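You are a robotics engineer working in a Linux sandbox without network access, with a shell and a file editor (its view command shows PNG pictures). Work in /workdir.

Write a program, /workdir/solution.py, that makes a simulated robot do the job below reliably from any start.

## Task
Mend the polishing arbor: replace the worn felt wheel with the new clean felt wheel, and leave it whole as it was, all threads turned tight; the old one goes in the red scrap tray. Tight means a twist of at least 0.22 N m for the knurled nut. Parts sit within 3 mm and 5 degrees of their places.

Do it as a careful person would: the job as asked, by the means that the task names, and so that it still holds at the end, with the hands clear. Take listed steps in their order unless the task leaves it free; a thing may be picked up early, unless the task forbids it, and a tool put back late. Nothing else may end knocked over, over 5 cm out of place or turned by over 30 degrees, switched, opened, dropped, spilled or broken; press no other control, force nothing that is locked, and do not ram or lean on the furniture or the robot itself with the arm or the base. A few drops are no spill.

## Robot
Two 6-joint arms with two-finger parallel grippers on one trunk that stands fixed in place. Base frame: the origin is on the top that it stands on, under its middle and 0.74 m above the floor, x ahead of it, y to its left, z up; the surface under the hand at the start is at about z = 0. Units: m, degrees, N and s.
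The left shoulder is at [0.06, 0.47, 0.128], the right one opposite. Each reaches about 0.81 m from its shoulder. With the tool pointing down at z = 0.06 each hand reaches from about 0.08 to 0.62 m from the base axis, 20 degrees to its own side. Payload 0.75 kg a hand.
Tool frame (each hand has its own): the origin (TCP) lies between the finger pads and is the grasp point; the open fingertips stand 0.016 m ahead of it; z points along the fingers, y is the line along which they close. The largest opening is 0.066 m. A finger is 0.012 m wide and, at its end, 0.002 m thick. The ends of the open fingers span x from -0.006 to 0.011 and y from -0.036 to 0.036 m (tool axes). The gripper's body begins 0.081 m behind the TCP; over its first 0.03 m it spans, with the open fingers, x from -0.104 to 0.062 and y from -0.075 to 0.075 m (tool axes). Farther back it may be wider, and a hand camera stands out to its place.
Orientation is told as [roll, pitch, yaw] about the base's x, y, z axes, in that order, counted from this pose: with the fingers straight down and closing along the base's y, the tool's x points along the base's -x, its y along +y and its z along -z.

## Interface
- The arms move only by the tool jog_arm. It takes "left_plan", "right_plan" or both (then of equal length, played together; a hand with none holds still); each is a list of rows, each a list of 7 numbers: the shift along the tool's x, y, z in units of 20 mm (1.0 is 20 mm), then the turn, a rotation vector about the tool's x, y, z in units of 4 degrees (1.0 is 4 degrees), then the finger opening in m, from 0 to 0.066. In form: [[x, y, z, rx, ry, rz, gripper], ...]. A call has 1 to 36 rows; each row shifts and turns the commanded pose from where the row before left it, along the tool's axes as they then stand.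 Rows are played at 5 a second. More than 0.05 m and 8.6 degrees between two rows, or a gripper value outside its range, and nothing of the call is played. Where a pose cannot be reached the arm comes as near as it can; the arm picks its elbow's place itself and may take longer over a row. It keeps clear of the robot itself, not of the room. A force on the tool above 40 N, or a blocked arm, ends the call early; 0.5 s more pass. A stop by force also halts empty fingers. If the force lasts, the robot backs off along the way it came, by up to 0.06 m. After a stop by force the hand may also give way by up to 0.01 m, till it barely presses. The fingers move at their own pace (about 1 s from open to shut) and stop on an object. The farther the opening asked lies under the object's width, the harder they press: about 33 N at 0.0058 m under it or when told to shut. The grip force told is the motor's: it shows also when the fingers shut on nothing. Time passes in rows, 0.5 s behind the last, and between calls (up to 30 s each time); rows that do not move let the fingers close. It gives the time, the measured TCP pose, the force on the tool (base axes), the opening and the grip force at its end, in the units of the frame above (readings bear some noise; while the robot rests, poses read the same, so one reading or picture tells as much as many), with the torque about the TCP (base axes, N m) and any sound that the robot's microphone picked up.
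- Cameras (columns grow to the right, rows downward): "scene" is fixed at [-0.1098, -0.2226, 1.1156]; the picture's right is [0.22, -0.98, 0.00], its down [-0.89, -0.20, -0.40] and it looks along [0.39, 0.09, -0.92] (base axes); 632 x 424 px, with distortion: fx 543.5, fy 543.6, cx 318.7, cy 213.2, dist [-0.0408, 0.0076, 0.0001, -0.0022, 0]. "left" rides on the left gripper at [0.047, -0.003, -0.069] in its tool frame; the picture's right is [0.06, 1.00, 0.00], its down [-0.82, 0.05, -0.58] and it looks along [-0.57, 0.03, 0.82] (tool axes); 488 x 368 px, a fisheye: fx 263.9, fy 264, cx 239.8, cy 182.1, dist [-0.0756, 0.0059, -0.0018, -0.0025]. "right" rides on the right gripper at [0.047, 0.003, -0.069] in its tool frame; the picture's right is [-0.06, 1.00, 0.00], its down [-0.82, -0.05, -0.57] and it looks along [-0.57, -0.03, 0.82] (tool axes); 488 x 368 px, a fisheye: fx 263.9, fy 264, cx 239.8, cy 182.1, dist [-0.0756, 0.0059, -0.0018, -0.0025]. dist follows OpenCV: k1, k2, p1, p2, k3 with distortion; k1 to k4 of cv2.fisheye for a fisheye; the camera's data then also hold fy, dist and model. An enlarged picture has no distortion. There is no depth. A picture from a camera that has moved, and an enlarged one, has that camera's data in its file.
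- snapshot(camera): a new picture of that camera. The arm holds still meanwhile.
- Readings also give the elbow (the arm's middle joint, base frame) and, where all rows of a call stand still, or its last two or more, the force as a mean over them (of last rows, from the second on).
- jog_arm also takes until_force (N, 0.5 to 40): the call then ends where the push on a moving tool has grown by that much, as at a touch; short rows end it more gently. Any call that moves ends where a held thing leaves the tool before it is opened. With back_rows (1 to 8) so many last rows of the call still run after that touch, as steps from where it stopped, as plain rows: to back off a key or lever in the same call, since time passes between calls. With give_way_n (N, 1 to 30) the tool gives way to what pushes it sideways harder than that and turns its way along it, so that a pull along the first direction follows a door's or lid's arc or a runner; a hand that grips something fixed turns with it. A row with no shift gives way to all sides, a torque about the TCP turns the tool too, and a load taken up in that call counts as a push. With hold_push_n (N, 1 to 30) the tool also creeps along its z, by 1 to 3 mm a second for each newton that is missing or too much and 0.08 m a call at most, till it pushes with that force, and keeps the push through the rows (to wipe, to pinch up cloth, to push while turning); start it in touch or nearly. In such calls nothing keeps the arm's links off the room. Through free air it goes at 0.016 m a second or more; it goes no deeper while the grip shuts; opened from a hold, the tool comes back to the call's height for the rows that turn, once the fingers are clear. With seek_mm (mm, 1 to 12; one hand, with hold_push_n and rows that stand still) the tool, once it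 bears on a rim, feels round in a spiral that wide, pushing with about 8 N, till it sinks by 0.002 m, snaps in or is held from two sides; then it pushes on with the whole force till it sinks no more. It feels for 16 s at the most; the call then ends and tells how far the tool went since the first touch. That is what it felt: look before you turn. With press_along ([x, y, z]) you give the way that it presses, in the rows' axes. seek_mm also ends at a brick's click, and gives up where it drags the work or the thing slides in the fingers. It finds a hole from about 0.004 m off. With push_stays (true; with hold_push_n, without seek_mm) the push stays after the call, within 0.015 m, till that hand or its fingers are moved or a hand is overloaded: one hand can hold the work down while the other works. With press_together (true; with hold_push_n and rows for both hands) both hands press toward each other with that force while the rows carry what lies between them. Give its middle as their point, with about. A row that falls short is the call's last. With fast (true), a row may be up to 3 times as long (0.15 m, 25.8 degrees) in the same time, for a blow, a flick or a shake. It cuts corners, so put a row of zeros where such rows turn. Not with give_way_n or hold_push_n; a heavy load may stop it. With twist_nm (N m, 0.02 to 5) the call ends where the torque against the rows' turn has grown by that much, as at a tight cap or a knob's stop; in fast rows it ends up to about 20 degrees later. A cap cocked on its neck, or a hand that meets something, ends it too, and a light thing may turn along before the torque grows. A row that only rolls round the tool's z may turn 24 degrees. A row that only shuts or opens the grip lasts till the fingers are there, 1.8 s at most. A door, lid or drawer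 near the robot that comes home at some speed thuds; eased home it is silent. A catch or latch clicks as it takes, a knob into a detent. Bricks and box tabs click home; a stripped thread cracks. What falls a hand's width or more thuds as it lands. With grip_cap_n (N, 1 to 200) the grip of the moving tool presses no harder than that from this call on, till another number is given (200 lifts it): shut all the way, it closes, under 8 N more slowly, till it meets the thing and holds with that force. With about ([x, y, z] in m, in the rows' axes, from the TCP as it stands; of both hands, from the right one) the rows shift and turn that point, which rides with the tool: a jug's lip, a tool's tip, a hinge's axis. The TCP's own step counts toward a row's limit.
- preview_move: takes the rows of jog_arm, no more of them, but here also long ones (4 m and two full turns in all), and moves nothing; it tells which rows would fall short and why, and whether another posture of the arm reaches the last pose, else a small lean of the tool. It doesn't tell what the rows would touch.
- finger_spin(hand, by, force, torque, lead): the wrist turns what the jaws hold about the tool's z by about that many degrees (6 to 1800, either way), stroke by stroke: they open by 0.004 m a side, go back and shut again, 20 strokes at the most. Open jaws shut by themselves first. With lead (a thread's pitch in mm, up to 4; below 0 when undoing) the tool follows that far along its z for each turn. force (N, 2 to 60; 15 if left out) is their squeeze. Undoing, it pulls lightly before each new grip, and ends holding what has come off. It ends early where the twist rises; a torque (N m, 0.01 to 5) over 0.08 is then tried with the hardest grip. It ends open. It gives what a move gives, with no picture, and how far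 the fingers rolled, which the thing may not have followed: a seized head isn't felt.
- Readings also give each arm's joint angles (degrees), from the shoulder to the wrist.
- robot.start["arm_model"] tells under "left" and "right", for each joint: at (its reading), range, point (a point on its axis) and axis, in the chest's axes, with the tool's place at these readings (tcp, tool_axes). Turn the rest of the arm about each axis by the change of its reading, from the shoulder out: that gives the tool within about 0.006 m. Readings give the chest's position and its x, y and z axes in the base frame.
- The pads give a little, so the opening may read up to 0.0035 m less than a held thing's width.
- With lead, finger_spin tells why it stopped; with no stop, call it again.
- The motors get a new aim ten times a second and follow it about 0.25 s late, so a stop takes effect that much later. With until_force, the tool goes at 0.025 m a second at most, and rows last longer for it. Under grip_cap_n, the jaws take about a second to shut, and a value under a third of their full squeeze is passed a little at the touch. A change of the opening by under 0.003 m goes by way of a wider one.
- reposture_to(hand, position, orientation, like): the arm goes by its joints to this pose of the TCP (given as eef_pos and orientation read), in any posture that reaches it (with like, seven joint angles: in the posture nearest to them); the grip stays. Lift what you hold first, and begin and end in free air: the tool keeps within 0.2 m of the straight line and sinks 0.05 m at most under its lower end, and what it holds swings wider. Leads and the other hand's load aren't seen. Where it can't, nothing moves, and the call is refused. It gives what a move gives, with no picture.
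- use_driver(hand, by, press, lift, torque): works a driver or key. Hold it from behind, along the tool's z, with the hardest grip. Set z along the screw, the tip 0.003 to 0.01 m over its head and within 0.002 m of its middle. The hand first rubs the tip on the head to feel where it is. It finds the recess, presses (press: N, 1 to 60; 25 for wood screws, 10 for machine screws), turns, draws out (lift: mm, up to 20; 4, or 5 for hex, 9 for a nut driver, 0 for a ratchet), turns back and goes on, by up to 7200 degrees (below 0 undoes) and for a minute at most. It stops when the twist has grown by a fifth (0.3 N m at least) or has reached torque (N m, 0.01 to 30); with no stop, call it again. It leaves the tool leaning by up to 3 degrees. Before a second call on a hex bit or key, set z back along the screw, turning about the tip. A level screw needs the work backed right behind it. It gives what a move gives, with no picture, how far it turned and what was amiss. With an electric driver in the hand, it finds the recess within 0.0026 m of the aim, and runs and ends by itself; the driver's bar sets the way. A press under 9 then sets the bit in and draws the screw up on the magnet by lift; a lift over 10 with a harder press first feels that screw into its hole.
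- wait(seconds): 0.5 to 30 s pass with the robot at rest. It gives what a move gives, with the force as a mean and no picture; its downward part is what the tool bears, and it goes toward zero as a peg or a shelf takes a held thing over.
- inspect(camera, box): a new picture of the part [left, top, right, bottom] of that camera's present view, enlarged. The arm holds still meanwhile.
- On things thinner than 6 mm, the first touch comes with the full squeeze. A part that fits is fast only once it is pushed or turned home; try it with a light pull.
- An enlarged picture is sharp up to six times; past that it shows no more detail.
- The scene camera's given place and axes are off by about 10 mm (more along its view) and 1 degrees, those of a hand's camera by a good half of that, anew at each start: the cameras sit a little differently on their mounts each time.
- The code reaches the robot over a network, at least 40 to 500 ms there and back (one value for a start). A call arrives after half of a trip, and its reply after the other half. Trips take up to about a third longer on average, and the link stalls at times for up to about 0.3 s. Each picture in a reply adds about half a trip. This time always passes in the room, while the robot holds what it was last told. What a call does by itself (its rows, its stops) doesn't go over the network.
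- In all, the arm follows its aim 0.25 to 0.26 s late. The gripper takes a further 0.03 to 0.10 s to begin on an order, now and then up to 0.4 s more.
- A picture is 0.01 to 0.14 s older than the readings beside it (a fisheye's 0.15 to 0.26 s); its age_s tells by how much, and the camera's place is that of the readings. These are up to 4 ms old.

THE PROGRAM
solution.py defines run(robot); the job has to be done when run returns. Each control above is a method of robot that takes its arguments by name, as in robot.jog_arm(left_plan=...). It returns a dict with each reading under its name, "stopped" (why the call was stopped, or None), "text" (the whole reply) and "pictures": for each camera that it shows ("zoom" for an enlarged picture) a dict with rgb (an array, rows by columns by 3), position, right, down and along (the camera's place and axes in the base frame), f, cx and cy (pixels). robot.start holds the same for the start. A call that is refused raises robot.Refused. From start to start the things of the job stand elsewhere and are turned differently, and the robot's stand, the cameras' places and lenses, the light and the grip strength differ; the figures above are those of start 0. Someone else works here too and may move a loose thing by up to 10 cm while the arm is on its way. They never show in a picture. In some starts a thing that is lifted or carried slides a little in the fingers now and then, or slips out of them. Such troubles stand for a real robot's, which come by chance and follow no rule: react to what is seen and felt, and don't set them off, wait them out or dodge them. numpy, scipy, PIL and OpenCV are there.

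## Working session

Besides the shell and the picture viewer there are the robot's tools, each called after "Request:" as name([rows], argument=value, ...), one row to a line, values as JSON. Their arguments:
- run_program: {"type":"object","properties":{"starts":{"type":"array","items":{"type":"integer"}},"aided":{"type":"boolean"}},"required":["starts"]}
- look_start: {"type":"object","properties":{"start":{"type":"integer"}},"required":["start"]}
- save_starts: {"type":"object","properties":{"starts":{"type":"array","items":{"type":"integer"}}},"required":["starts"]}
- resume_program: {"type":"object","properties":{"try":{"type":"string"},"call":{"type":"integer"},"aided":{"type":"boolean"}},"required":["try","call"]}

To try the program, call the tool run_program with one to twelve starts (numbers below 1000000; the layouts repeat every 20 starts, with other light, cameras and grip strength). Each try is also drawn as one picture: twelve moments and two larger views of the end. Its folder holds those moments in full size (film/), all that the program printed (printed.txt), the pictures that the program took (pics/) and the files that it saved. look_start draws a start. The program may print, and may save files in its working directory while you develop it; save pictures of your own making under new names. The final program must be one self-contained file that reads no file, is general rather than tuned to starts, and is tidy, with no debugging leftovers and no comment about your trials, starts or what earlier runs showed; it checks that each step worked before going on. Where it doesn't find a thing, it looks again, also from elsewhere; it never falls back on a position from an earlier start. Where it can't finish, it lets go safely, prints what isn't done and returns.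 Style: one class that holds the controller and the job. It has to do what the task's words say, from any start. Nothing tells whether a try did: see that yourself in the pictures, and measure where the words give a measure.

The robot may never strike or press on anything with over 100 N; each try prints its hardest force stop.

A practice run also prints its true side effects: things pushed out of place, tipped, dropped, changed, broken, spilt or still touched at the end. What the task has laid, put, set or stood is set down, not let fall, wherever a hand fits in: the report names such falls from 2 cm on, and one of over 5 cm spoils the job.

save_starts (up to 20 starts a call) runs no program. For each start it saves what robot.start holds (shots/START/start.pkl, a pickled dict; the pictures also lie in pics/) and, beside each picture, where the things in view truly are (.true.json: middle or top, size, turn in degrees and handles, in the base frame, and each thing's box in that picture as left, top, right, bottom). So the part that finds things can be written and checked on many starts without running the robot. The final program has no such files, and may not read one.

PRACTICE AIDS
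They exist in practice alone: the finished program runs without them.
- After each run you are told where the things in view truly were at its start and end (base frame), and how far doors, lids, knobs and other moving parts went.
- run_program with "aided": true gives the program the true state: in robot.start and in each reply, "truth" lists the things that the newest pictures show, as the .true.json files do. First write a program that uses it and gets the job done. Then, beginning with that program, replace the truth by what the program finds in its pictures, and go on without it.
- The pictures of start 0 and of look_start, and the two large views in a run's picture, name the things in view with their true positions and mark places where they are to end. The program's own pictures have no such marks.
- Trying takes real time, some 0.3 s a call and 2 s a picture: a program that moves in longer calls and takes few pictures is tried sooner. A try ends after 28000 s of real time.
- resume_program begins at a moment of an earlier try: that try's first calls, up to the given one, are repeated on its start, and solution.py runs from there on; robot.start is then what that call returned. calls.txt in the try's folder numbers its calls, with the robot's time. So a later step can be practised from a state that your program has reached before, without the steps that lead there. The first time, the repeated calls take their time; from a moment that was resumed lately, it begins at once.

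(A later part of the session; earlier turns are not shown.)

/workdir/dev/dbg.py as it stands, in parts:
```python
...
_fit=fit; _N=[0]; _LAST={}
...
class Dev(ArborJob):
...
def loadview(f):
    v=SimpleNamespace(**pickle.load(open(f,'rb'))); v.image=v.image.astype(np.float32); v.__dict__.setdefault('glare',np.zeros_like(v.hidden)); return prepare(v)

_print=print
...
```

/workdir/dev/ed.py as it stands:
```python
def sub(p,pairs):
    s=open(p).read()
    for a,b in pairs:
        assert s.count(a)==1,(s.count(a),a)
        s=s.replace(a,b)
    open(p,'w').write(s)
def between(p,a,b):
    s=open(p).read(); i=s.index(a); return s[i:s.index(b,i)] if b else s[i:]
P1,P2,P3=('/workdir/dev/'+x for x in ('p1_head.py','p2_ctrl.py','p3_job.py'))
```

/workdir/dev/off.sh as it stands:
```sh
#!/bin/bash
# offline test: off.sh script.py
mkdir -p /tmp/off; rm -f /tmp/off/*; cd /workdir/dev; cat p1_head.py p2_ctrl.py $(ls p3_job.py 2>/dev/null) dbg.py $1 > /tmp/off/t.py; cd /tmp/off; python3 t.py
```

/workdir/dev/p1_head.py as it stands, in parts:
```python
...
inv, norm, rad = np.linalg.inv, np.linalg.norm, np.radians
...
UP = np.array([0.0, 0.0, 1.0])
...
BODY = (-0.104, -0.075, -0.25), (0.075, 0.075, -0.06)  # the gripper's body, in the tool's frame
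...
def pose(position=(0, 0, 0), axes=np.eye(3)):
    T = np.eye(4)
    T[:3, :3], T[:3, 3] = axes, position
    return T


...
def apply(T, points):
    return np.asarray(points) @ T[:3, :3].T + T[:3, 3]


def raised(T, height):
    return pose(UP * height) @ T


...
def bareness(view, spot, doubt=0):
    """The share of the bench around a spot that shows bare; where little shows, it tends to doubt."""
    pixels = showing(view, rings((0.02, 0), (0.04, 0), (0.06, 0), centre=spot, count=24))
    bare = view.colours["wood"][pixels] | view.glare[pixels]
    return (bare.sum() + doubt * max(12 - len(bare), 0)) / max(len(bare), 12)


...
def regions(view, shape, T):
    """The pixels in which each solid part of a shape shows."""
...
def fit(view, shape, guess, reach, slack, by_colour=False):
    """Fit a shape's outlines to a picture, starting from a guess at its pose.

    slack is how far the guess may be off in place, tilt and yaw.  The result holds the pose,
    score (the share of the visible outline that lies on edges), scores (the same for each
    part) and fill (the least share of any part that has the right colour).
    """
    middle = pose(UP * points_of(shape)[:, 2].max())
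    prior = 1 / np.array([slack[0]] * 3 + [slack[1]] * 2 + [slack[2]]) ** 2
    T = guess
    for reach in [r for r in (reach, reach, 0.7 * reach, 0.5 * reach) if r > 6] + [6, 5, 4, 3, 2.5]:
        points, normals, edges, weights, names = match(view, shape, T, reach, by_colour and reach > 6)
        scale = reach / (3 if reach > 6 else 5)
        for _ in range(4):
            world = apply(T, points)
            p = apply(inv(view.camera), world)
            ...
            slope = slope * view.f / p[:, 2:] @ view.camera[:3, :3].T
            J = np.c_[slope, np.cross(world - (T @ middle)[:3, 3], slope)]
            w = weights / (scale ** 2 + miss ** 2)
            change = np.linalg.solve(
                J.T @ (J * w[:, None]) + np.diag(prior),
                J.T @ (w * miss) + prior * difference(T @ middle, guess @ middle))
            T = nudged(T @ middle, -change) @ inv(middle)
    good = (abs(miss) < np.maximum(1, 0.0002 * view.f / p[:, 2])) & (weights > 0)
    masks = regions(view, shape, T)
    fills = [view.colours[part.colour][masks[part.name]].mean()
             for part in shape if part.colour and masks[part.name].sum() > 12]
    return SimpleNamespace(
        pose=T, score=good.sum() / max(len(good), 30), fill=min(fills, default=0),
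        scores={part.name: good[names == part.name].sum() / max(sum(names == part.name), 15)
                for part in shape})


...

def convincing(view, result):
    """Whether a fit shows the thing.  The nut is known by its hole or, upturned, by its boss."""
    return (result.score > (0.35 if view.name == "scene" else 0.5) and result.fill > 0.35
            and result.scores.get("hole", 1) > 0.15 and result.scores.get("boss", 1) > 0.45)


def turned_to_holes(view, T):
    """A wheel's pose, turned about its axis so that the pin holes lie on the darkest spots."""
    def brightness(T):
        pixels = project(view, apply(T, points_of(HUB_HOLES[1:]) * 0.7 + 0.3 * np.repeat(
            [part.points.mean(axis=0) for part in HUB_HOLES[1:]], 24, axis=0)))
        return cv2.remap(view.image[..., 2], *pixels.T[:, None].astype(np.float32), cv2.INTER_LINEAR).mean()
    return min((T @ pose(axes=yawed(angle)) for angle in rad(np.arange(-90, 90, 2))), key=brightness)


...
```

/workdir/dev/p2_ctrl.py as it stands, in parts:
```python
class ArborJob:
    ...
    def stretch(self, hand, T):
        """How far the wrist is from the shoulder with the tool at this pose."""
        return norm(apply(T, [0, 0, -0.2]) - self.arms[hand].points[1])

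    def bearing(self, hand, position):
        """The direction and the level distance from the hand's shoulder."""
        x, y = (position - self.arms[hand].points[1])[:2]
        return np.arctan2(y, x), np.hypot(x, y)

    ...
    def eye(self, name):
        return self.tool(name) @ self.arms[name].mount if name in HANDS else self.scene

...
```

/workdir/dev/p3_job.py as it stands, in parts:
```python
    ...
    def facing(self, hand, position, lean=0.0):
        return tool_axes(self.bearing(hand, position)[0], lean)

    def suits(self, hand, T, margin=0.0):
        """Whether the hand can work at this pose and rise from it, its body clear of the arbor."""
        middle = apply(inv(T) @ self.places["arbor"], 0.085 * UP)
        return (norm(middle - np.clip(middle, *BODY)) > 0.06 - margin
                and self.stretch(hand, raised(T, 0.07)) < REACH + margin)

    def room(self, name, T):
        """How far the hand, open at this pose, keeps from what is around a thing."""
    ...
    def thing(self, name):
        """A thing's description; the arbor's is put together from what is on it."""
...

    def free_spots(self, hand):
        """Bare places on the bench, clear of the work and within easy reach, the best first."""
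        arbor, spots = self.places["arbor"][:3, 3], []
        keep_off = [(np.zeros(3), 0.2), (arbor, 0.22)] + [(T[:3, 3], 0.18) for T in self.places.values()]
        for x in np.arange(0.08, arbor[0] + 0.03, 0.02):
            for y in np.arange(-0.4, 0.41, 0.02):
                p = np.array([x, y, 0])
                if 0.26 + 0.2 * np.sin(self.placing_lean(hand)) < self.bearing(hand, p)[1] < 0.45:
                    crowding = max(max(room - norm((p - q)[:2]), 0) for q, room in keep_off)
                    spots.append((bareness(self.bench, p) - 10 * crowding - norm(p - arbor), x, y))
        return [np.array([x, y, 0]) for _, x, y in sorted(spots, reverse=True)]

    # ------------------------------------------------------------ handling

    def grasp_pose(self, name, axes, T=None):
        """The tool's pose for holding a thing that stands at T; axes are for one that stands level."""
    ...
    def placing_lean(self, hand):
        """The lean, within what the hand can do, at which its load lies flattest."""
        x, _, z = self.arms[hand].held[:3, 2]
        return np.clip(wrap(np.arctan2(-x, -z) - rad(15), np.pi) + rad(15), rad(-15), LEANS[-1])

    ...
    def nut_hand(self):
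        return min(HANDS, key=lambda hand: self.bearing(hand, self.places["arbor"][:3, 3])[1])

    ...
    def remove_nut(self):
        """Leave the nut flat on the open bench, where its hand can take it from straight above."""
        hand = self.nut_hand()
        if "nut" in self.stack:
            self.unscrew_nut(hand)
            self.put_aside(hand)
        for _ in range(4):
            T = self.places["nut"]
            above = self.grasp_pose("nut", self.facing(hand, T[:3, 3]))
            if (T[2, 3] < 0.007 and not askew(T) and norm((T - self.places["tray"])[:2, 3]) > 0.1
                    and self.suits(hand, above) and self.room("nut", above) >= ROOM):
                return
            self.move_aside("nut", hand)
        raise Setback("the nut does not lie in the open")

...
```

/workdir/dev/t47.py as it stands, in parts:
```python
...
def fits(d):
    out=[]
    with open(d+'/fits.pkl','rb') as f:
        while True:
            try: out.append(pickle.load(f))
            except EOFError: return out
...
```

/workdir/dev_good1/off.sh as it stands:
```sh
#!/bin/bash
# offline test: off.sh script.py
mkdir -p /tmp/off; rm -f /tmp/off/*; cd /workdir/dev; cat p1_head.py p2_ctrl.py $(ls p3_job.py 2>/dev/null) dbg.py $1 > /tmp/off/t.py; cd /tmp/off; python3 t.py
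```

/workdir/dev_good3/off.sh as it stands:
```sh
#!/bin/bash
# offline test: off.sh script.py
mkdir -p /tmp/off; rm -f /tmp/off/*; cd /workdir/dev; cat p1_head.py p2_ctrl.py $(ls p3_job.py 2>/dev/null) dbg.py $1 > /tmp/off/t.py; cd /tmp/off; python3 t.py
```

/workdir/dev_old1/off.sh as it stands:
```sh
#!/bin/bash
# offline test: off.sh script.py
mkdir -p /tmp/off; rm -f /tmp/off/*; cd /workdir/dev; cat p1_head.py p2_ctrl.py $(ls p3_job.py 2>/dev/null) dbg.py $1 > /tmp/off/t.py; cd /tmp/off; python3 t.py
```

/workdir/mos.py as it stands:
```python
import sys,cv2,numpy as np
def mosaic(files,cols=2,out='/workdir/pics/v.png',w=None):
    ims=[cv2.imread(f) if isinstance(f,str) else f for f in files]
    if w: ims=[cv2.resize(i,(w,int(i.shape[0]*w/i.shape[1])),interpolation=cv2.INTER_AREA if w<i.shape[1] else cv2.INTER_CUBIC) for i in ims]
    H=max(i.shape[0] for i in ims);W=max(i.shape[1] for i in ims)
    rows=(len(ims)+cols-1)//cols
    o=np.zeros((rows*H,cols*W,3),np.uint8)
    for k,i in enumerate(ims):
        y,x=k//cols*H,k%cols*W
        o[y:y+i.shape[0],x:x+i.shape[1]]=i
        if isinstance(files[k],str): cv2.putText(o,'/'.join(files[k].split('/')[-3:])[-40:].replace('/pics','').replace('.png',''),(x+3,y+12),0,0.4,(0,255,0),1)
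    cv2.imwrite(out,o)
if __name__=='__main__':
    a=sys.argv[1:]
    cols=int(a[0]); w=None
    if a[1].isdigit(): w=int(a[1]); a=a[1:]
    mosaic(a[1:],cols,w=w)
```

View /workdir/pics/v.png

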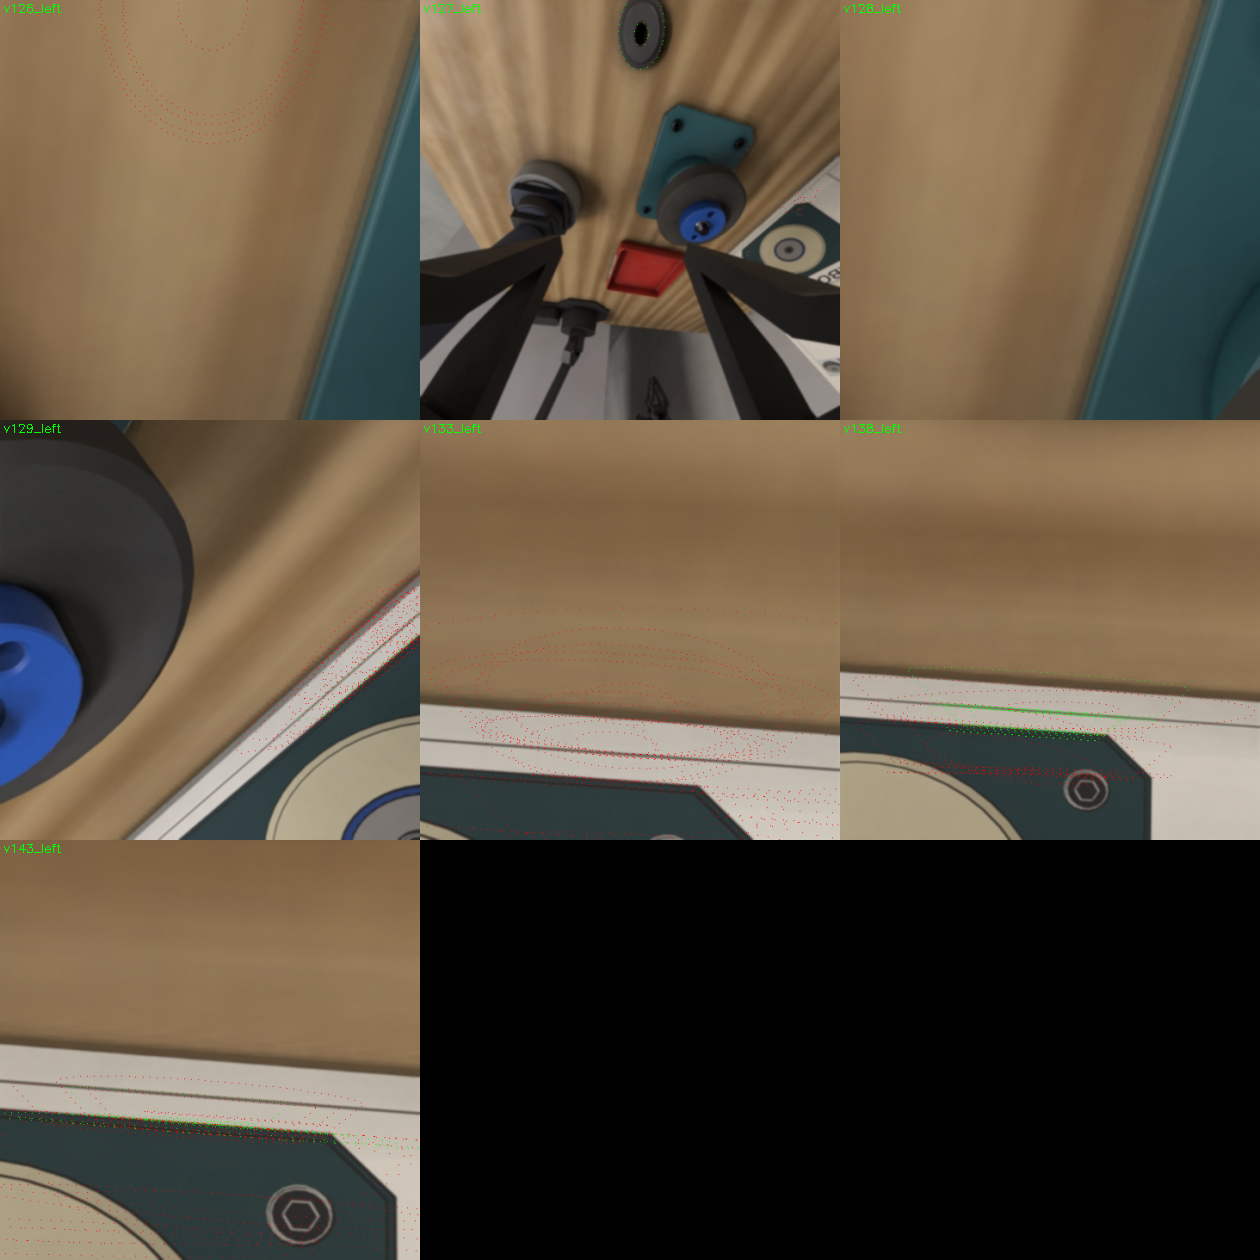

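```bash
cd /workdir/dev; python3 - <<'EOF'
from ed import *
sub(P1,[('''    score (the share of the visible outline that lies on edges), scores (the same for each
    part) and fill (the least share of any part that has the right colour).
''','''    score (the share of the visible outline that lies on edges), scores (the same for each
    part), weakest (the same for the direction in which it is least) and fill (the least share
    of any part that has the right colour).
'''),
('''    masks = regions(view, shape, T)
    fills =''','''    shares = np.linalg.eigvals(inv(normals.T @ normals + np.eye(2)) @ normals[good].T @ normals[good])
    masks = regions(view, shape, T)
    fills ='''),
('''        pose=T, score=good.sum() / max(len(good), 30), fill=min(fills, default=0),
''','''        pose=T, score=good.sum() / max(len(good), 30), weakest=shares.real.min(), fill=min(fills, default=0),
''')])
EOF
cat > t51.py <<'EOF'
import glob,re
from multiprocessing import Pool
def one(f):
    out=[]; best={}
    with open(f+'/fits.pkl','rb') as h:
        while True:
            try: n,shape,guess,a,k,T,sc=pickle.load(h)
            except EOFError: break
            if shape[0].name in('hole','boss') and len(shape)<=4 and sc>0.35 and sc>best.get((n,shape[0].name),(0,))[0]: best[n,shape[0].name]=(sc,shape,guess,a,k)
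    for (n,nm),(sc,shape,guess,a,k) in best.items():
        v=loadview(f+'/v%03d.pkl'%n)
        r=_fit(v,shape,guess,*a,**k)
        if convincing(v,r):
            s=v.camera[:3,3]-r.pose[:3,3]
            out.append((f[-12:],n,v.name,nm,round(r.score,2),round(r.weakest,2),round(float(s@r.pose[:3,2]/norm(s)),2),(r.pose[:3,3]*1e3).round().tolist()))
    return out
if __name__=='__main__':
    fs=sorted(glob.glob('/workdir/runs/040_*')+glob.glob('/workdir/runs/039_*')+glob.glob('/workdir/runs/037_*'))
    with Pool(8) as p: R=sum(p.map(one,fs),[])
    pickle.dump(R,open('/tmp/t51.pkl','wb'))
    _print(len(R)); _print(np.histogram([r[5] for r in R],np.arange(0,1.05,.05))[0])
    for r in sorted(R,key=lambda r:r[5]):
        if r[5]<0.36: _print(r)
EOF
nproc; OMP_NUM_THREADS=1 timeout 560 ./off.sh t51.py
```

```text
2
1360
[ 28  12   3   1   2   7   8   2   8  12  14  33  55 193 278 454 242   7   1   0]
('s/040_start0', 117, 'left', 'hole', np.float64(0.72), np.float64(0.0), 0.02, [723.0, -512.0, -4.0])
('s/040_start0', 122, 'right', 'hole', np.float64(0.76), np.float64(0.0), 0.16, [702.0, -502.0, 18.0])
('s/040_start0', 134, 'right', 'hole', np.float64(0.79), np.float64(0.0), 0.08, [723.0, -526.0, -10.0])
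('/040_start11', 138, 'left', 'hole', np.float64(0.94), np.float64(0.0), 0.07, [370.0, 74.0, 22.0])
('/040_start11', 146, 'left', 'hole', np.float64(0.91), np.float64(0.0), 0.12, [390.0, 62.0, -17.0])
('/040_start11', 163, 'left', 'hole', np.float64(0.73), np.float64(0.0), 0.26, [343.0, 64.0, 86.0])
('/040_start11', 179, 'left', 'hole', np.float64(0.83), np.float64(0.0), 0.09, [403.0, 50.0, -38.0])
('/040_start11', 179, 'left', 'boss', np.float64(0.67), np.float64(0.0), 0.13, [382.0, 54.0, 11.0])
('/040_start11', 182, 'left', 'hole', np.float64(0.94), np.float64(0.0), 0.09, [398.0, 53.0, -21.0])
('/040_start11', 182, 'left', 'boss', np.float64(0.6), np.float64(0.0), 0.11, [384.0, 55.0, 8.0])
('/040_start11', 208, 'left', 'hole', np.float64(0.91), np.float64(0.0), 0.08, [395.0, 49.0, -8.0])
('/040_start11', 208, 'left', 'boss', np.float64(0.77), np.float64(0.0), 0.09, [381.0, 52.0, 21.0])
('/040_start11', 211, 'left', 'hole', np.float64(0.94), np.float64(0.0), 0.09, [401.0, 52.0, -20.0])
('/040_start11', 211, 'left', 'boss', np.float64(0.64), np.float64(0.0), 0.11, [385.0, 52.0, 13.0])
('/040_start11', 227, 'left', 'hole', np.float64(0.76), np.float64(0.0), 0.3, [353.0, 56.0, 74.0])
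('/040_start14', 315, 'left', 'hole', np.float64(0.99), np.float64(0.0), 0.04, [456.0, 83.0, 41.0])
('/040_start15', 169, 'right', 'hole', np.float64(0.78), np.float64(0.0), 0.06, [177.0, 27.0, 84.0])
('/040_start11', 143, 'left', 'hole', np.float64(0.65), np.float64(0.01), 0.23, [343.0, 68.0, 95.0])
('/040_start11', 157, 'left', 'hole', np.float64(0.72), np.float64(0.01), 0.32, [340.0, 62.0, 69.0])
('/040_start11', 157, 'left', 'boss', np.float64(0.6), np.float64(0.01), 0.12, [394.0, 64.0, -10.0])
('/040_start11', 168, 'left', 'hole', np.float64(0.72), np.float64(0.01), 0.2, [312.0, 62.0, 147.0])
('/040_start11', 173, 'left', 'boss', np.float64(0.58), np.float64(0.02), 0.11, [394.0, 51.0, -18.0])
('s/039_start3', 178, 'left', 'hole', np.float64(0.6), np.float64(0.03), 0.04, [166.0, -437.0, -22.0])
('/040_start11', 217, 'left', 'hole', np.float64(0.81), np.float64(0.03), 0.39, [357.0, 54.0, 41.0])
('s/039_start3', 132, 'left', 'boss', np.float64(0.51), np.float64(0.04), 0.28, [186.0, -151.0, 134.0])
('/040_start11', 146, 'left', 'boss', np.float64(0.61), np.float64(0.04), 0.24, [357.0, 62.0, 54.0])
('/040_start11', 151, 'left', 'boss', np.float64(0.81), np.float64(0.04), 0.09, [378.0, 65.0, 18.0])
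('/040_start11', 154, 'left', 'boss', np.float64(0.76), np.float64(0.04), 0.11, [378.0, 66.0, 18.0])
('/040_start11', 160, 'left', 'boss', np.float64(0.6), np.float64(0.05), 0.1, [381.0, 65.0, 11.0])
('/040_start11', 185, 'left', 'hole', np.float64(0.7), np.float64(0.05), 0.32, [349.0, 53.0, 66.0])
('/040_start11', 204, 'left', 'boss', np.float64(0.83), np.float64(0.06), 0.07, [366.0, 51.0, 50.0])
('/040_start11', 214, 'left', 'hole', np.float64(0.77), np.float64(0.06), 0.33, [345.0, 55.0, 71.0])
('/040_start11', 188, 'left', 'hole', np.float64(0.79), np.float64(0.07), 0.39, [354.0, 54.0, 41.0])
('/040_start11', 214, 'left', 'boss', np.float64(0.61), np.float64(0.07), 0.11, [395.0, 56.0, 4.0])
('/040_start11', 176, 'left', 'hole', np.float64(0.63), np.float64(0.08), 0.16, [379.0, 48.0, 2.0])
('/040_start11', 185, 'left', 'boss', np.float64(0.63), np.float64(0.08), 0.12, [392.0, 58.0, 3.0])
('/040_start11', 188, 'left', 'boss', np.float64(0.57), np.float64(0.08), 0.17, [384.0, 54.0, 15.0])
('/040_start11', 143, 'left', 'boss', np.float64(0.62), np.float64(0.09), 0.08, [394.0, 60.0, -24.0])
('/040_start11', 195, 'left', 'boss', np.float64(0.55), np.float64(0.09), 0.08, [484.0, -4.0, 109.0])
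('/040_start14', 306, 'left', 'boss', np.float64(0.92), np.float64(0.09), 0.06, [401.0, 92.0, 77.0])
('/040_start11', 129, 'left', 'boss', np.float64(0.66), np.float64(0.1), 0.06, [370.0, 73.0, 17.0])
('/040_start11', 168, 'left', 'boss', np.float64(0.65), np.float64(0.1), 0.06, [394.0, 52.0, -19.0])
('/040_start11', 133, 'left', 'hole', np.float64(0.55), np.float64(0.14), 0.16, [363.0, 71.0, 43.0])
('s/039_start0', 495, 'left', 'hole', np.float64(0.56), np.float64(0.19), 0.61, [284.0, 186.0, 78.0])
('s/039_start0', 264, 'left', 'hole', np.float64(0.54), np.float64(0.21), 0.59, [290.0, 183.0, 72.0])
('s/039_start0', 183, 'scene', 'hole', np.float64(0.38), np.float64(0.24), 0.77, [750.0, 112.0, -4.0])
('s/039_start0', 368, 'scene', 'hole', np.float64(0.38), np.float64(0.27), 0.77, [750.0, 112.0, -2.0])
('s/039_start0', 449, 'left', 'hole', np.float64(0.56), np.float64(0.27), 0.59, [285.0, 188.0, 78.0])
('s/039_start3', 199, 'scene', 'hole', np.float64(0.38), np.float64(0.27), 0.84, [175.0, 151.0, -0.0])
('/040_start16', 160, 'right', 'boss', np.float64(0.55), np.float64(0.27), 0.75, [347.0, 31.0, 94.0])
('s/040_start0', 205, 'scene', 'hole', np.float64(0.38), np.float64(0.28), 0.71, [599.0, 649.0, -0.0])
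('s/039_start0', 553, 'scene', 'hole', np.float64(0.47), np.float64(0.29), 0.77, [751.0, 110.0, -4.0])
('s/039_start3', 117, 'left', 'hole', np.float64(0.53), np.float64(0.3), 0.93, [303.0, 145.0, 156.0])
('s/040_start0', 154, 'scene', 'hole', np.float64(0.47), np.float64(0.31), 0.85, [447.0, 204.0, -0.0])
('s/039_start0', 460, 'scene', 'hole', np.float64(0.44), np.float64(0.32), 0.71, [767.0, 451.0, 1.0])
('s/039_start0', 691, 'scene', 'hole', np.float64(0.47), np.float64(0.32), 0.7, [717.0, 579.0, 2.0])
('/040_start15', 168, 'right', 'boss', np.float64(0.59), np.float64(0.32), 0.62, [248.0, -79.0, 143.0])
('s/039_start0', 646, 'scene', 'hole', np.float64(0.5), np.float64(0.33), 0.77, [750.0, 110.0, -3.0])
('s/039_start0', 228, 'scene', 'hole', np.float64(0.38), np.float64(0.34), 0.7, [717.0, 580.0, 2.0])
('s/039_start0', 115, 'left', 'hole', np.float64(0.64), np.float64(0.35), 0.85, [406.0, 152.0, 126.0])
('s/039_start0', 506, 'scene', 'hole', np.float64(0.44), np.float64(0.35), 0.71, [767.0, 450.0, 2.0])
```

```bash
cd /workdir/dev; python3 - <<'EOF'
from ed import *
sub(P1,[(between(P1,"def convincing","def turned_to_holes"),'''def convincing(view, result):
    """Whether a fit shows the thing.  The nut must be round, and show its hole or, upturned, its boss."""
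    scores = result.scores
    if "face" in scores and (result.weakest < 0.18 or scores.get("hole", 1) < 0.15 or scores.get("boss", 1) < 0.45):
        return False
    return result.score > (0.35 if view.name == "scene" else 0.5) and result.fill > 0.35


''')])
EOF
ls /workdir/runs/040_start11/state*|tail -3; cat > t52.py <<'EOF'
import glob
f=sorted(glob.glob('/workdir/runs/040_start11/state_recover*'),key=lambda x:int(x.split('recover')[1][:-4]))[-1]
s=Dev(SimpleNamespace(start={},Refused=Exception),f)
hand=s.nut_hand(); T=s.places['nut']
for k,v in s.places.items(): _print(k,v[:3,3])
above=s.grasp_pose('nut',s.facing(hand,T[:3,3]))
_print(hand,s.suits(hand,above),s.room('nut',above),norm((T - s.places["tray"])[:2, 3]))
middle = apply(inv(above) @ s.places["arbor"], 0.085 * UP); _print(norm(middle - np.clip(middle, *BODY)),s.stretch(hand, raised(above, 0.07)))
s.arms[hand].held=inv(above)@T; s.arms[hand].load='nut'; del s.places['nut']
_print(np.array(s.free_spots(hand)[:8]))
EOF
./off.sh t52.py; grep -n "^#" /workdir/runs/040_start11/log.txt | tail -14 | cut -c1-130
```

```text
/workdir/runs/040_start11/state_recover923.pkl
/workdir/runs/040_start11/state_recover95.pkl
/workdir/runs/040_start11/state_survey.pkl
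arbor [0.2126 0.0804 0.    ]
clean wheel [0.1941 0.2896 0.    ]
tray [ 0.2141 -0.1503  0.    ]
worn wheel [0.2126 0.0804 0.073 ]
nut [ 0.0815  0.1997 -0.001 ]
left False 0.014 0.37432032986989133
0.053365657699199646 0.3164285180454691
[[0.08 0.2  0.  ]
 [0.08 0.18 0.  ]
 [0.1  0.2  0.  ]
 [0.08 0.16 0.  ]
 [0.12 0.2  0.  ]
 [0.1  0.18 0.  ]
 [0.08 0.14 0.  ]
 [0.08 0.12 0.  ]]
3345:#1132 1619s jog_ar l 3  [ 79.6 196.   38.5] [-0.5, 2.5, -83.1] F [0.0, -1.2, 3.3] M -0.07 g 0.0411 32.4 
3349:#1141 1630s jog_ar l 3  [ 79.4 195.5  21.2] [-0.4, 2.0, -82.9] F [0.7, 1.8, 0.6] M 0.01 g 0.066 0.1 
3350:#1142 1631s jog_ar l 5  [ 80.1 196.6  58.7] [-0.2, 2.2, -82.8] F [-0.2, -1.9, -5.2] M -0.02 g 0.066 0.0 
3366:#1145 1636s jog_ar l 3  [ 79.8 197.2  90.6] [-0.2, 2.7, -92.5] F [0.4, -0.7, -5.8] M 0.1 g 0.066 0.1 
3382:#1148 1640s jog_ar l 2  [ 81.1 195.6  55.4] [-0.1, 2.2, -93.0] F [0.0, -1.2, 4.5] M 0.09 g 0.066 0.0 
3398:#1151 1644s jog_ar l 2  [ 81.2 196.5  22.4] [0.0, 2.7, -92.7] F [0.9, -0.9, 4.6] M 0.0 g 0.066 0.0 
3414:#1155 1650s jog_ar l 3  [ 79.2 196.6  20.8] [-0.1, 2.5, -92.6] F [-0.1, -1.8, 0.6] M 0.08 g 0.0409 32.9 
3415:#1156 1654s jog_ar l 12  [ 78.  198.1  86.4] [-0.4, 3.2, -92.8] F [0.5, -0.3, -6.4] M 0.01 g 0.0409 32.7 
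3416:#1157 1655s jog_ar l 2  [ 75.9 197.9  87.1] [-0.5, 3.2, -83.3] F [0.7, -4.6, -5.1] M -0.02 g 0.0409 32.1 
3431:#1161 1660s jog_ar l 3  [ 79.5 198.5  38. ] [-0.5, 2.3, -83.3] F [-0.2, -1.7, 2.8] M 0.08 g 0.0409 32.8 
3435:#1170 1670s jog_ar l 3  [ 79.  196.9  20.4] [-0.3, 2.3, -82.6] F [-0.4, 1.2, -1.4] M 0.05 g 0.0662 0.1 
3436:#1171 1671s jog_ar l 5  [ 79.2 197.4  58.6] [-0.1, 2.7, -82.5] F [0.9, -0.5, -5.5] M 0.06 g 0.0662 0.0 
3458:#1174 1676s jog_ar l 7  [ 76.3 197.  190.1] [-0.1, 2.7, -82.5] F [0.1, -0.9, -5.6] M -0.02 g 0.0662 0.0 
3459:#1175 1680s jog_ar l 15  [311.7 406.4 243.2] [0.8, 1.5, -11.9] F [1.0, -0.7, -5.8] M -0.02 g 0.0662 0.1 
```

```bash
cd /workdir/dev; python3 - <<'EOF'
from ed import *
sub(P3,[(between(P3,"    def free_spots","    # ------------------------------------------------------------ handling"),'''    def free_spots(self, hand):
        """Bare places on the bench, clear of the work and within easy reach, the best first."""
        arbor, lean, spots = self.places["arbor"][:3, 3], self.placing_lean(hand), []
        keep_off = [(np.zeros(3), 0.2), (arbor, 0.22)] + [(T[:3, 3], 0.18) for T in self.places.values()]
        for x, y in product(np.arange(0.04, arbor[0] + 0.03, 0.02), np.arange(-0.4, 0.41, 0.02)):
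            p = np.array([x, y, 0])
            if 0.26 + 0.2 * np.sin(lean) < self.bearing(hand, p)[1] < 0.45:
                crowding = max(max(room - norm((p - q)[:2]), 0) for q, room in keep_off)
                handy = self.suits(hand, pose(p + 0.02 * UP, self.facing(hand, p, lean)))
                spots.append((bareness(self.bench, p) + handy - 10 * crowding - norm(p - arbor), x, y))
        return [np.array([x, y, 0]) for _, x, y in sorted(spots, reverse=True)]

'''),
('self.suits(hand, above) and self.room','self.suits(hand, above, 0.01) and self.room')])
EOF
./off.sh t52.py | tail -8; cd /workdir/runs;  grep -n -v "^   fit\|^CREEP" 040_start0/log.txt | awk '/slipped|INJECT/{f=1} f' | cut -c1-200 | head -50; cat 040_start0/printed.txt | tail
```

```text
[[0.04 0.2  0.  ]
 [0.04 0.18 0.  ]
 [0.06 0.2  0.  ]
 [0.04 0.16 0.  ]
 [0.06 0.18 0.  ]
 [0.06 0.16 0.  ]
 [0.06 0.14 0.  ]
 [0.04 0.14 0.  ]]
227:INJECT nut at [ -2.  17. 190.] tilt 25
228:#93 152s jog_ar l 3  [307.5 140.2 191.4] [-18.1, -15.2, -56.8] F [7.2, -5.6, 1.6] M -0.12 g 0.0563 0.0 heard: thud
229:#94 154s jog_ar l 3  [307.5 140.3 191.5] [-18.1, -15.2, -56.8] F [4.9, -4.4, 0.9] M -0.09 g 0.0 25.0 
230:Setback: dropped on purpose.
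231:RECOVER
232:== saved recover94 at call 94
233:#96 157s jog_ar l 3  [308.2 140.  191.9] [-18.1, -15.4, -56.7] F [3.6, -3.7, 1.1] M -0.09 g 0.066 0.1 
234:#97 159s jog_ar l 5  [308.3 140.6 231.8] [-17.9, -15.5, -56.3] F [-0.2, -0.6, -4.3] M 0.11 g 0.066 0.0 
350:#109 181s jog_ar l 2  [307.3 141.3 272.3] [-17.8, -15.5, -56.1] F [-5.8, 5.7, -5.1] M 0.08 g 0.066 0.0 
429:NOTE nut [ 718.9 -513.5   -4.9] tilt 24.4 yaw 4.4  
430:   TRUTH [{'name': 'knurled nut', 'centre': [0.081, 0.361, 0.009], 'size': [0.042, 0.042, 0.017], 'yaw': -145.0, 'tilt': 180, 'foot_top_z': [0.0, 0.017]}]
431:#118 198s jog_ar l 13  [313.5 406.  243.9] [1.8, -1.1, -20.8] F [6.8, -2.4, 3.1] M 0.05 g 0.066 0.1 
432:#119 202s jog_ar r 19  [ 713.1 -515.1  185. ] [0.3, -35.0, -3.9] F [-15.7, 1.1, -3.4] M 0.0 g 0.0659 0.0 
433:#120 204s jog_ar r 6  [ 715.  -517.1   77.9] [-0.1, -35.5, -3.7] F [1.5, -0.1, 3.9] M 0.03 g 0.0659 0.0 
447:NOTE nut [ 704.3 -500.3   23.4] tilt 73.1 yaw 3.0  
448:   TRUTH [{'name': 'knurled nut', 'centre': [0.081, 0.361, 0.009], 'size': [0.042, 0.042, 0.017], 'yaw': -145.0, 'tilt': 180, 'foot_top_z': [0.0, 0.017]}]
449:Setback: the nut has to be taken another way.
450:RECOVER
451:== saved recover122 at call 122
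452:#123 210s jog_ar r 7  [ 715.7 -516.7  185.5] [-0.1, -35.0, -3.8] F [-13.8, 0.7, -3.3] M 0.02 g 0.0659 0.0 
453:#124 212s jog_ar r 7  [ 701.9 -504.1  189.1] [0.2, -40.0, -32.4] F [-15.1, -1.1, -3.5] M 0.13 g 0.0659 0.1 
454:#125 214s jog_ar r 5  [ 699.4 -506.2  107.4] [0.1, -40.0, -32.9] F [0.9, 0.1, 3.8] M -0.17 g 0.0659 0.2 
504:#132 224s jog_ar r 3  [ 699.6 -505.1  142.2] [-0.3, -39.8, -32.4] F [4.1, 1.1, -6.2] M 0.03 g 0.0659 0.1 
518:NOTE nut [ 707.3 -536.6  -24.8] tilt 59.0 yaw 3.5  
519:   TRUTH [{'name': 'knurled nut', 'centre': [0.081, 0.361, 0.009], 'size': [0.042, 0.042, 0.017], 'yaw': -145.0, 'tilt': 180, 'foot_top_z': [0.0, 0.017]}]
520:Setback: the nut has to be taken another way.
521:RECOVER
522:== saved recover134 at call 134
523:#135 229s jog_ar r 2  [ 699.9 -504.3  182.5] [-0.4, -39.3, -32.4] F [-8.9, -1.4, -3.5] M 0.07 g 0.0659 0.0 
524:#136 230s jog_ar r 3  [ 704.  -537.4  194.9] [0.4, -44.3, -45.7] F [-16.6, -1.2, -3.8] M 0.12 g 0.0659 0.1 
525:#137 232s jog_ar r 7  [ 705.9 -542.3   62.8] [0.6, -44.1, -46.2] F [0.6, 0.7, 3.5] M -0.17 g 0.0659 0.1 
575:#144 243s jog_ar r 3  [ 705.1 -539.    96.6] [0.2, -43.9, -46.1] F [2.5, -0.5, -5.0] M 0.15 g 0.0659 0.1 
625:#151 254s jog_ar r 5  [ 704.1 -538.9  188.2] [-0.1, -43.7, -46.2] F [-14.0, -1.3, -3.9] M 0.09 g 0.0659 0.0 
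626:#152 258s jog_ar r 19  [ 309.1 -409.   246.7] [-0.4, -1.7, 13.9] F [6.3, 1.0, 2.3] M 0.02 g 0.0659 0.0 
643:#158 266s jog_ar l 11  [249.  202.5 234.9] [2.3, 2.1, -60.9] F [-3.7, 5.9, -5.2] M -0.01 g 0.066 0.0 
720:#167 286s jog_ar l 10  [ 36.7 192.5 240. ] [1.0, 2.4, -100.8] F [0.6, -7.8, 3.2] M 0.02 g 0.066 0.1 
771:#174 300s jog_ar l 16  [340.1 338.9 235.9] [2.0, 0.5, -31.6] F [-6.2, 3.0, -2.8] M 0.01 g 0.066 0.0 
835:#182 314s jog_ar l 5  [315.2 406.7 238.7] [2.0, -0.5, -20.3] F [6.1, -2.4, 3.9] M 0.02 g 0.066 0.1 
836:#183 316s jog_ar r 11  [ 249.2 -202.7  238.1] [-0.7, 0.4, 54.7] F [-4.3, -4.9, -4.4] M -0.01 g 0.0659 0.1 
902:#191 332s jog_ar r 10  [  36.9 -189.6  239. ] [-0.4, 0.5, 94.9] F [0.0, 6.4, 1.1] M -0.01 g 0.0659 0.1 
941:#197 344s jog_ar r 16  [ 340.4 -338.1  239.3] [0.2, -0.1, 25.1] F [-5.7, -2.3, -4.3] M 0.0 g 0.0659 0.0 
981:#203 353s jog_ar r 5  [ 312.9 -406.1  241.5] [0.0, -0.4, 14.3] F [6.4, 2.6, 2.7] M 0.0 g 0.0659 0.2 
994:Stopped: the nut is nowhere to be seen. Not done: take off the nut; put the worn wheel in the tray; mount the clean wheel; put on the nut and tighten it.
995:STEP recover
996:RECOVER
997:== saved recover207 at call 207
998:STEP <lambda>
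999:STEP <lambda>
INJECT nut at [ -2.  17. 190.] tilt 25
Setback: dropped on purpose.
Setback: the nut has to be taken another way.
Setback: the nut has to be taken another way.
Stopped: the nut is nowhere to be seen. Not done: take off the nut; put the worn wheel in the tray; mount the clean wheel; put on the nut and tighten it.
```

```bash
cd /workdir/runs/040_start0; ls v15*png v16*png v17*png v18[01]*png | tr '\n' ' '; python3 ../../mos.py 3 520 v153_scene.png v160_left.png v169_left.png
```

```text
v150_right.png v154_scene.png v155_scene.png v156_scene.png v157_scene.png v160_left.png v161_left.png v162_left.png v163_left.png v164_left.png v165_left.png v166_left.png v169_left.png v170_left.png v171_left.png v172_left.png v173_left.png v176_left.png v177_left.png v178_left.png v179_left.png v180_left.png v181_left.png [ WARN:0@0.019] global loadsave.cpp:275 findDecoder imread_('v153_scene.png'): can't open/read file: check file path/integrity
Traceback (most recent call last):
  File "/workdir/runs/040_start0/../../mos.py", line 17, in <module>
    mosaic(a[1:],cols,w=w)
    ~~~~~~^^^^^^^^^^^^^^^^
  File "/workdir/runs/040_start0/../../mos.py", line 4, in mosaic
    if w: ims=[cv2.resize(i,(w,int(i.shape[0]*w/i.shape[1])),interpolation=cv2.INTER_AREA if w<i.shape[1] else cv2.INTER_CUBIC) for i in ims]
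                                   ^^^^^^^
AttributeError: 'NoneType' object has no attribute 'shape'
```

View /workdir/pics/v.png

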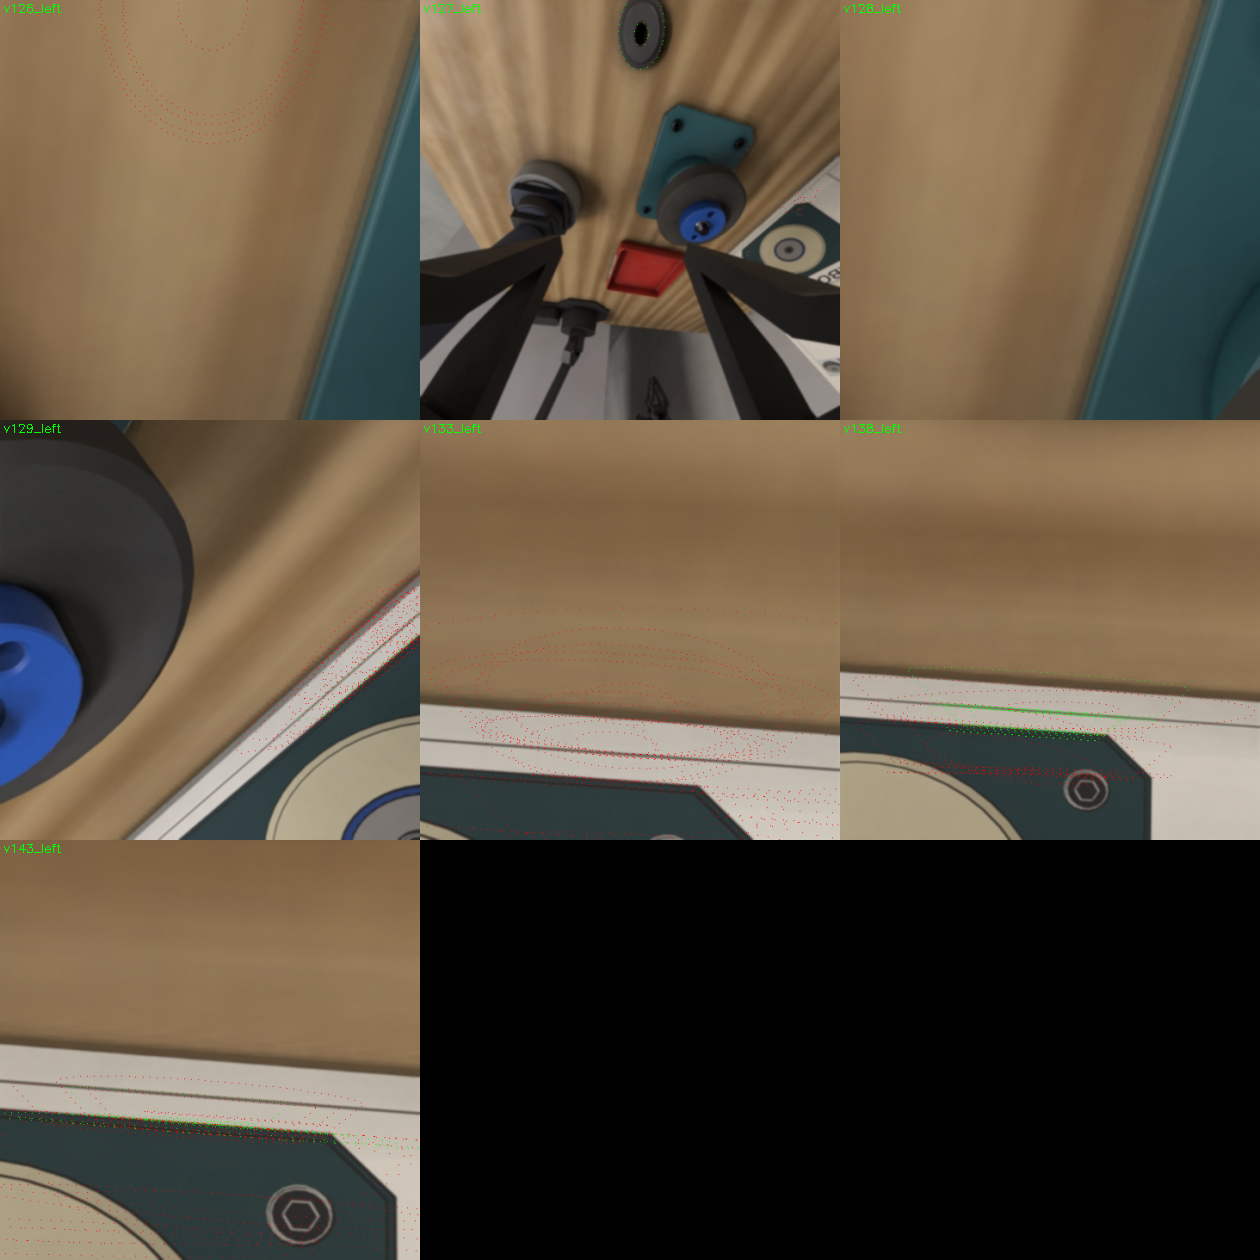

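```bash
cd /workdir/runs/040_start0; python3 ../../mos.py 3 460 v154_scene.png v160_left.png v169_left.png
```

```text
(no output)
```

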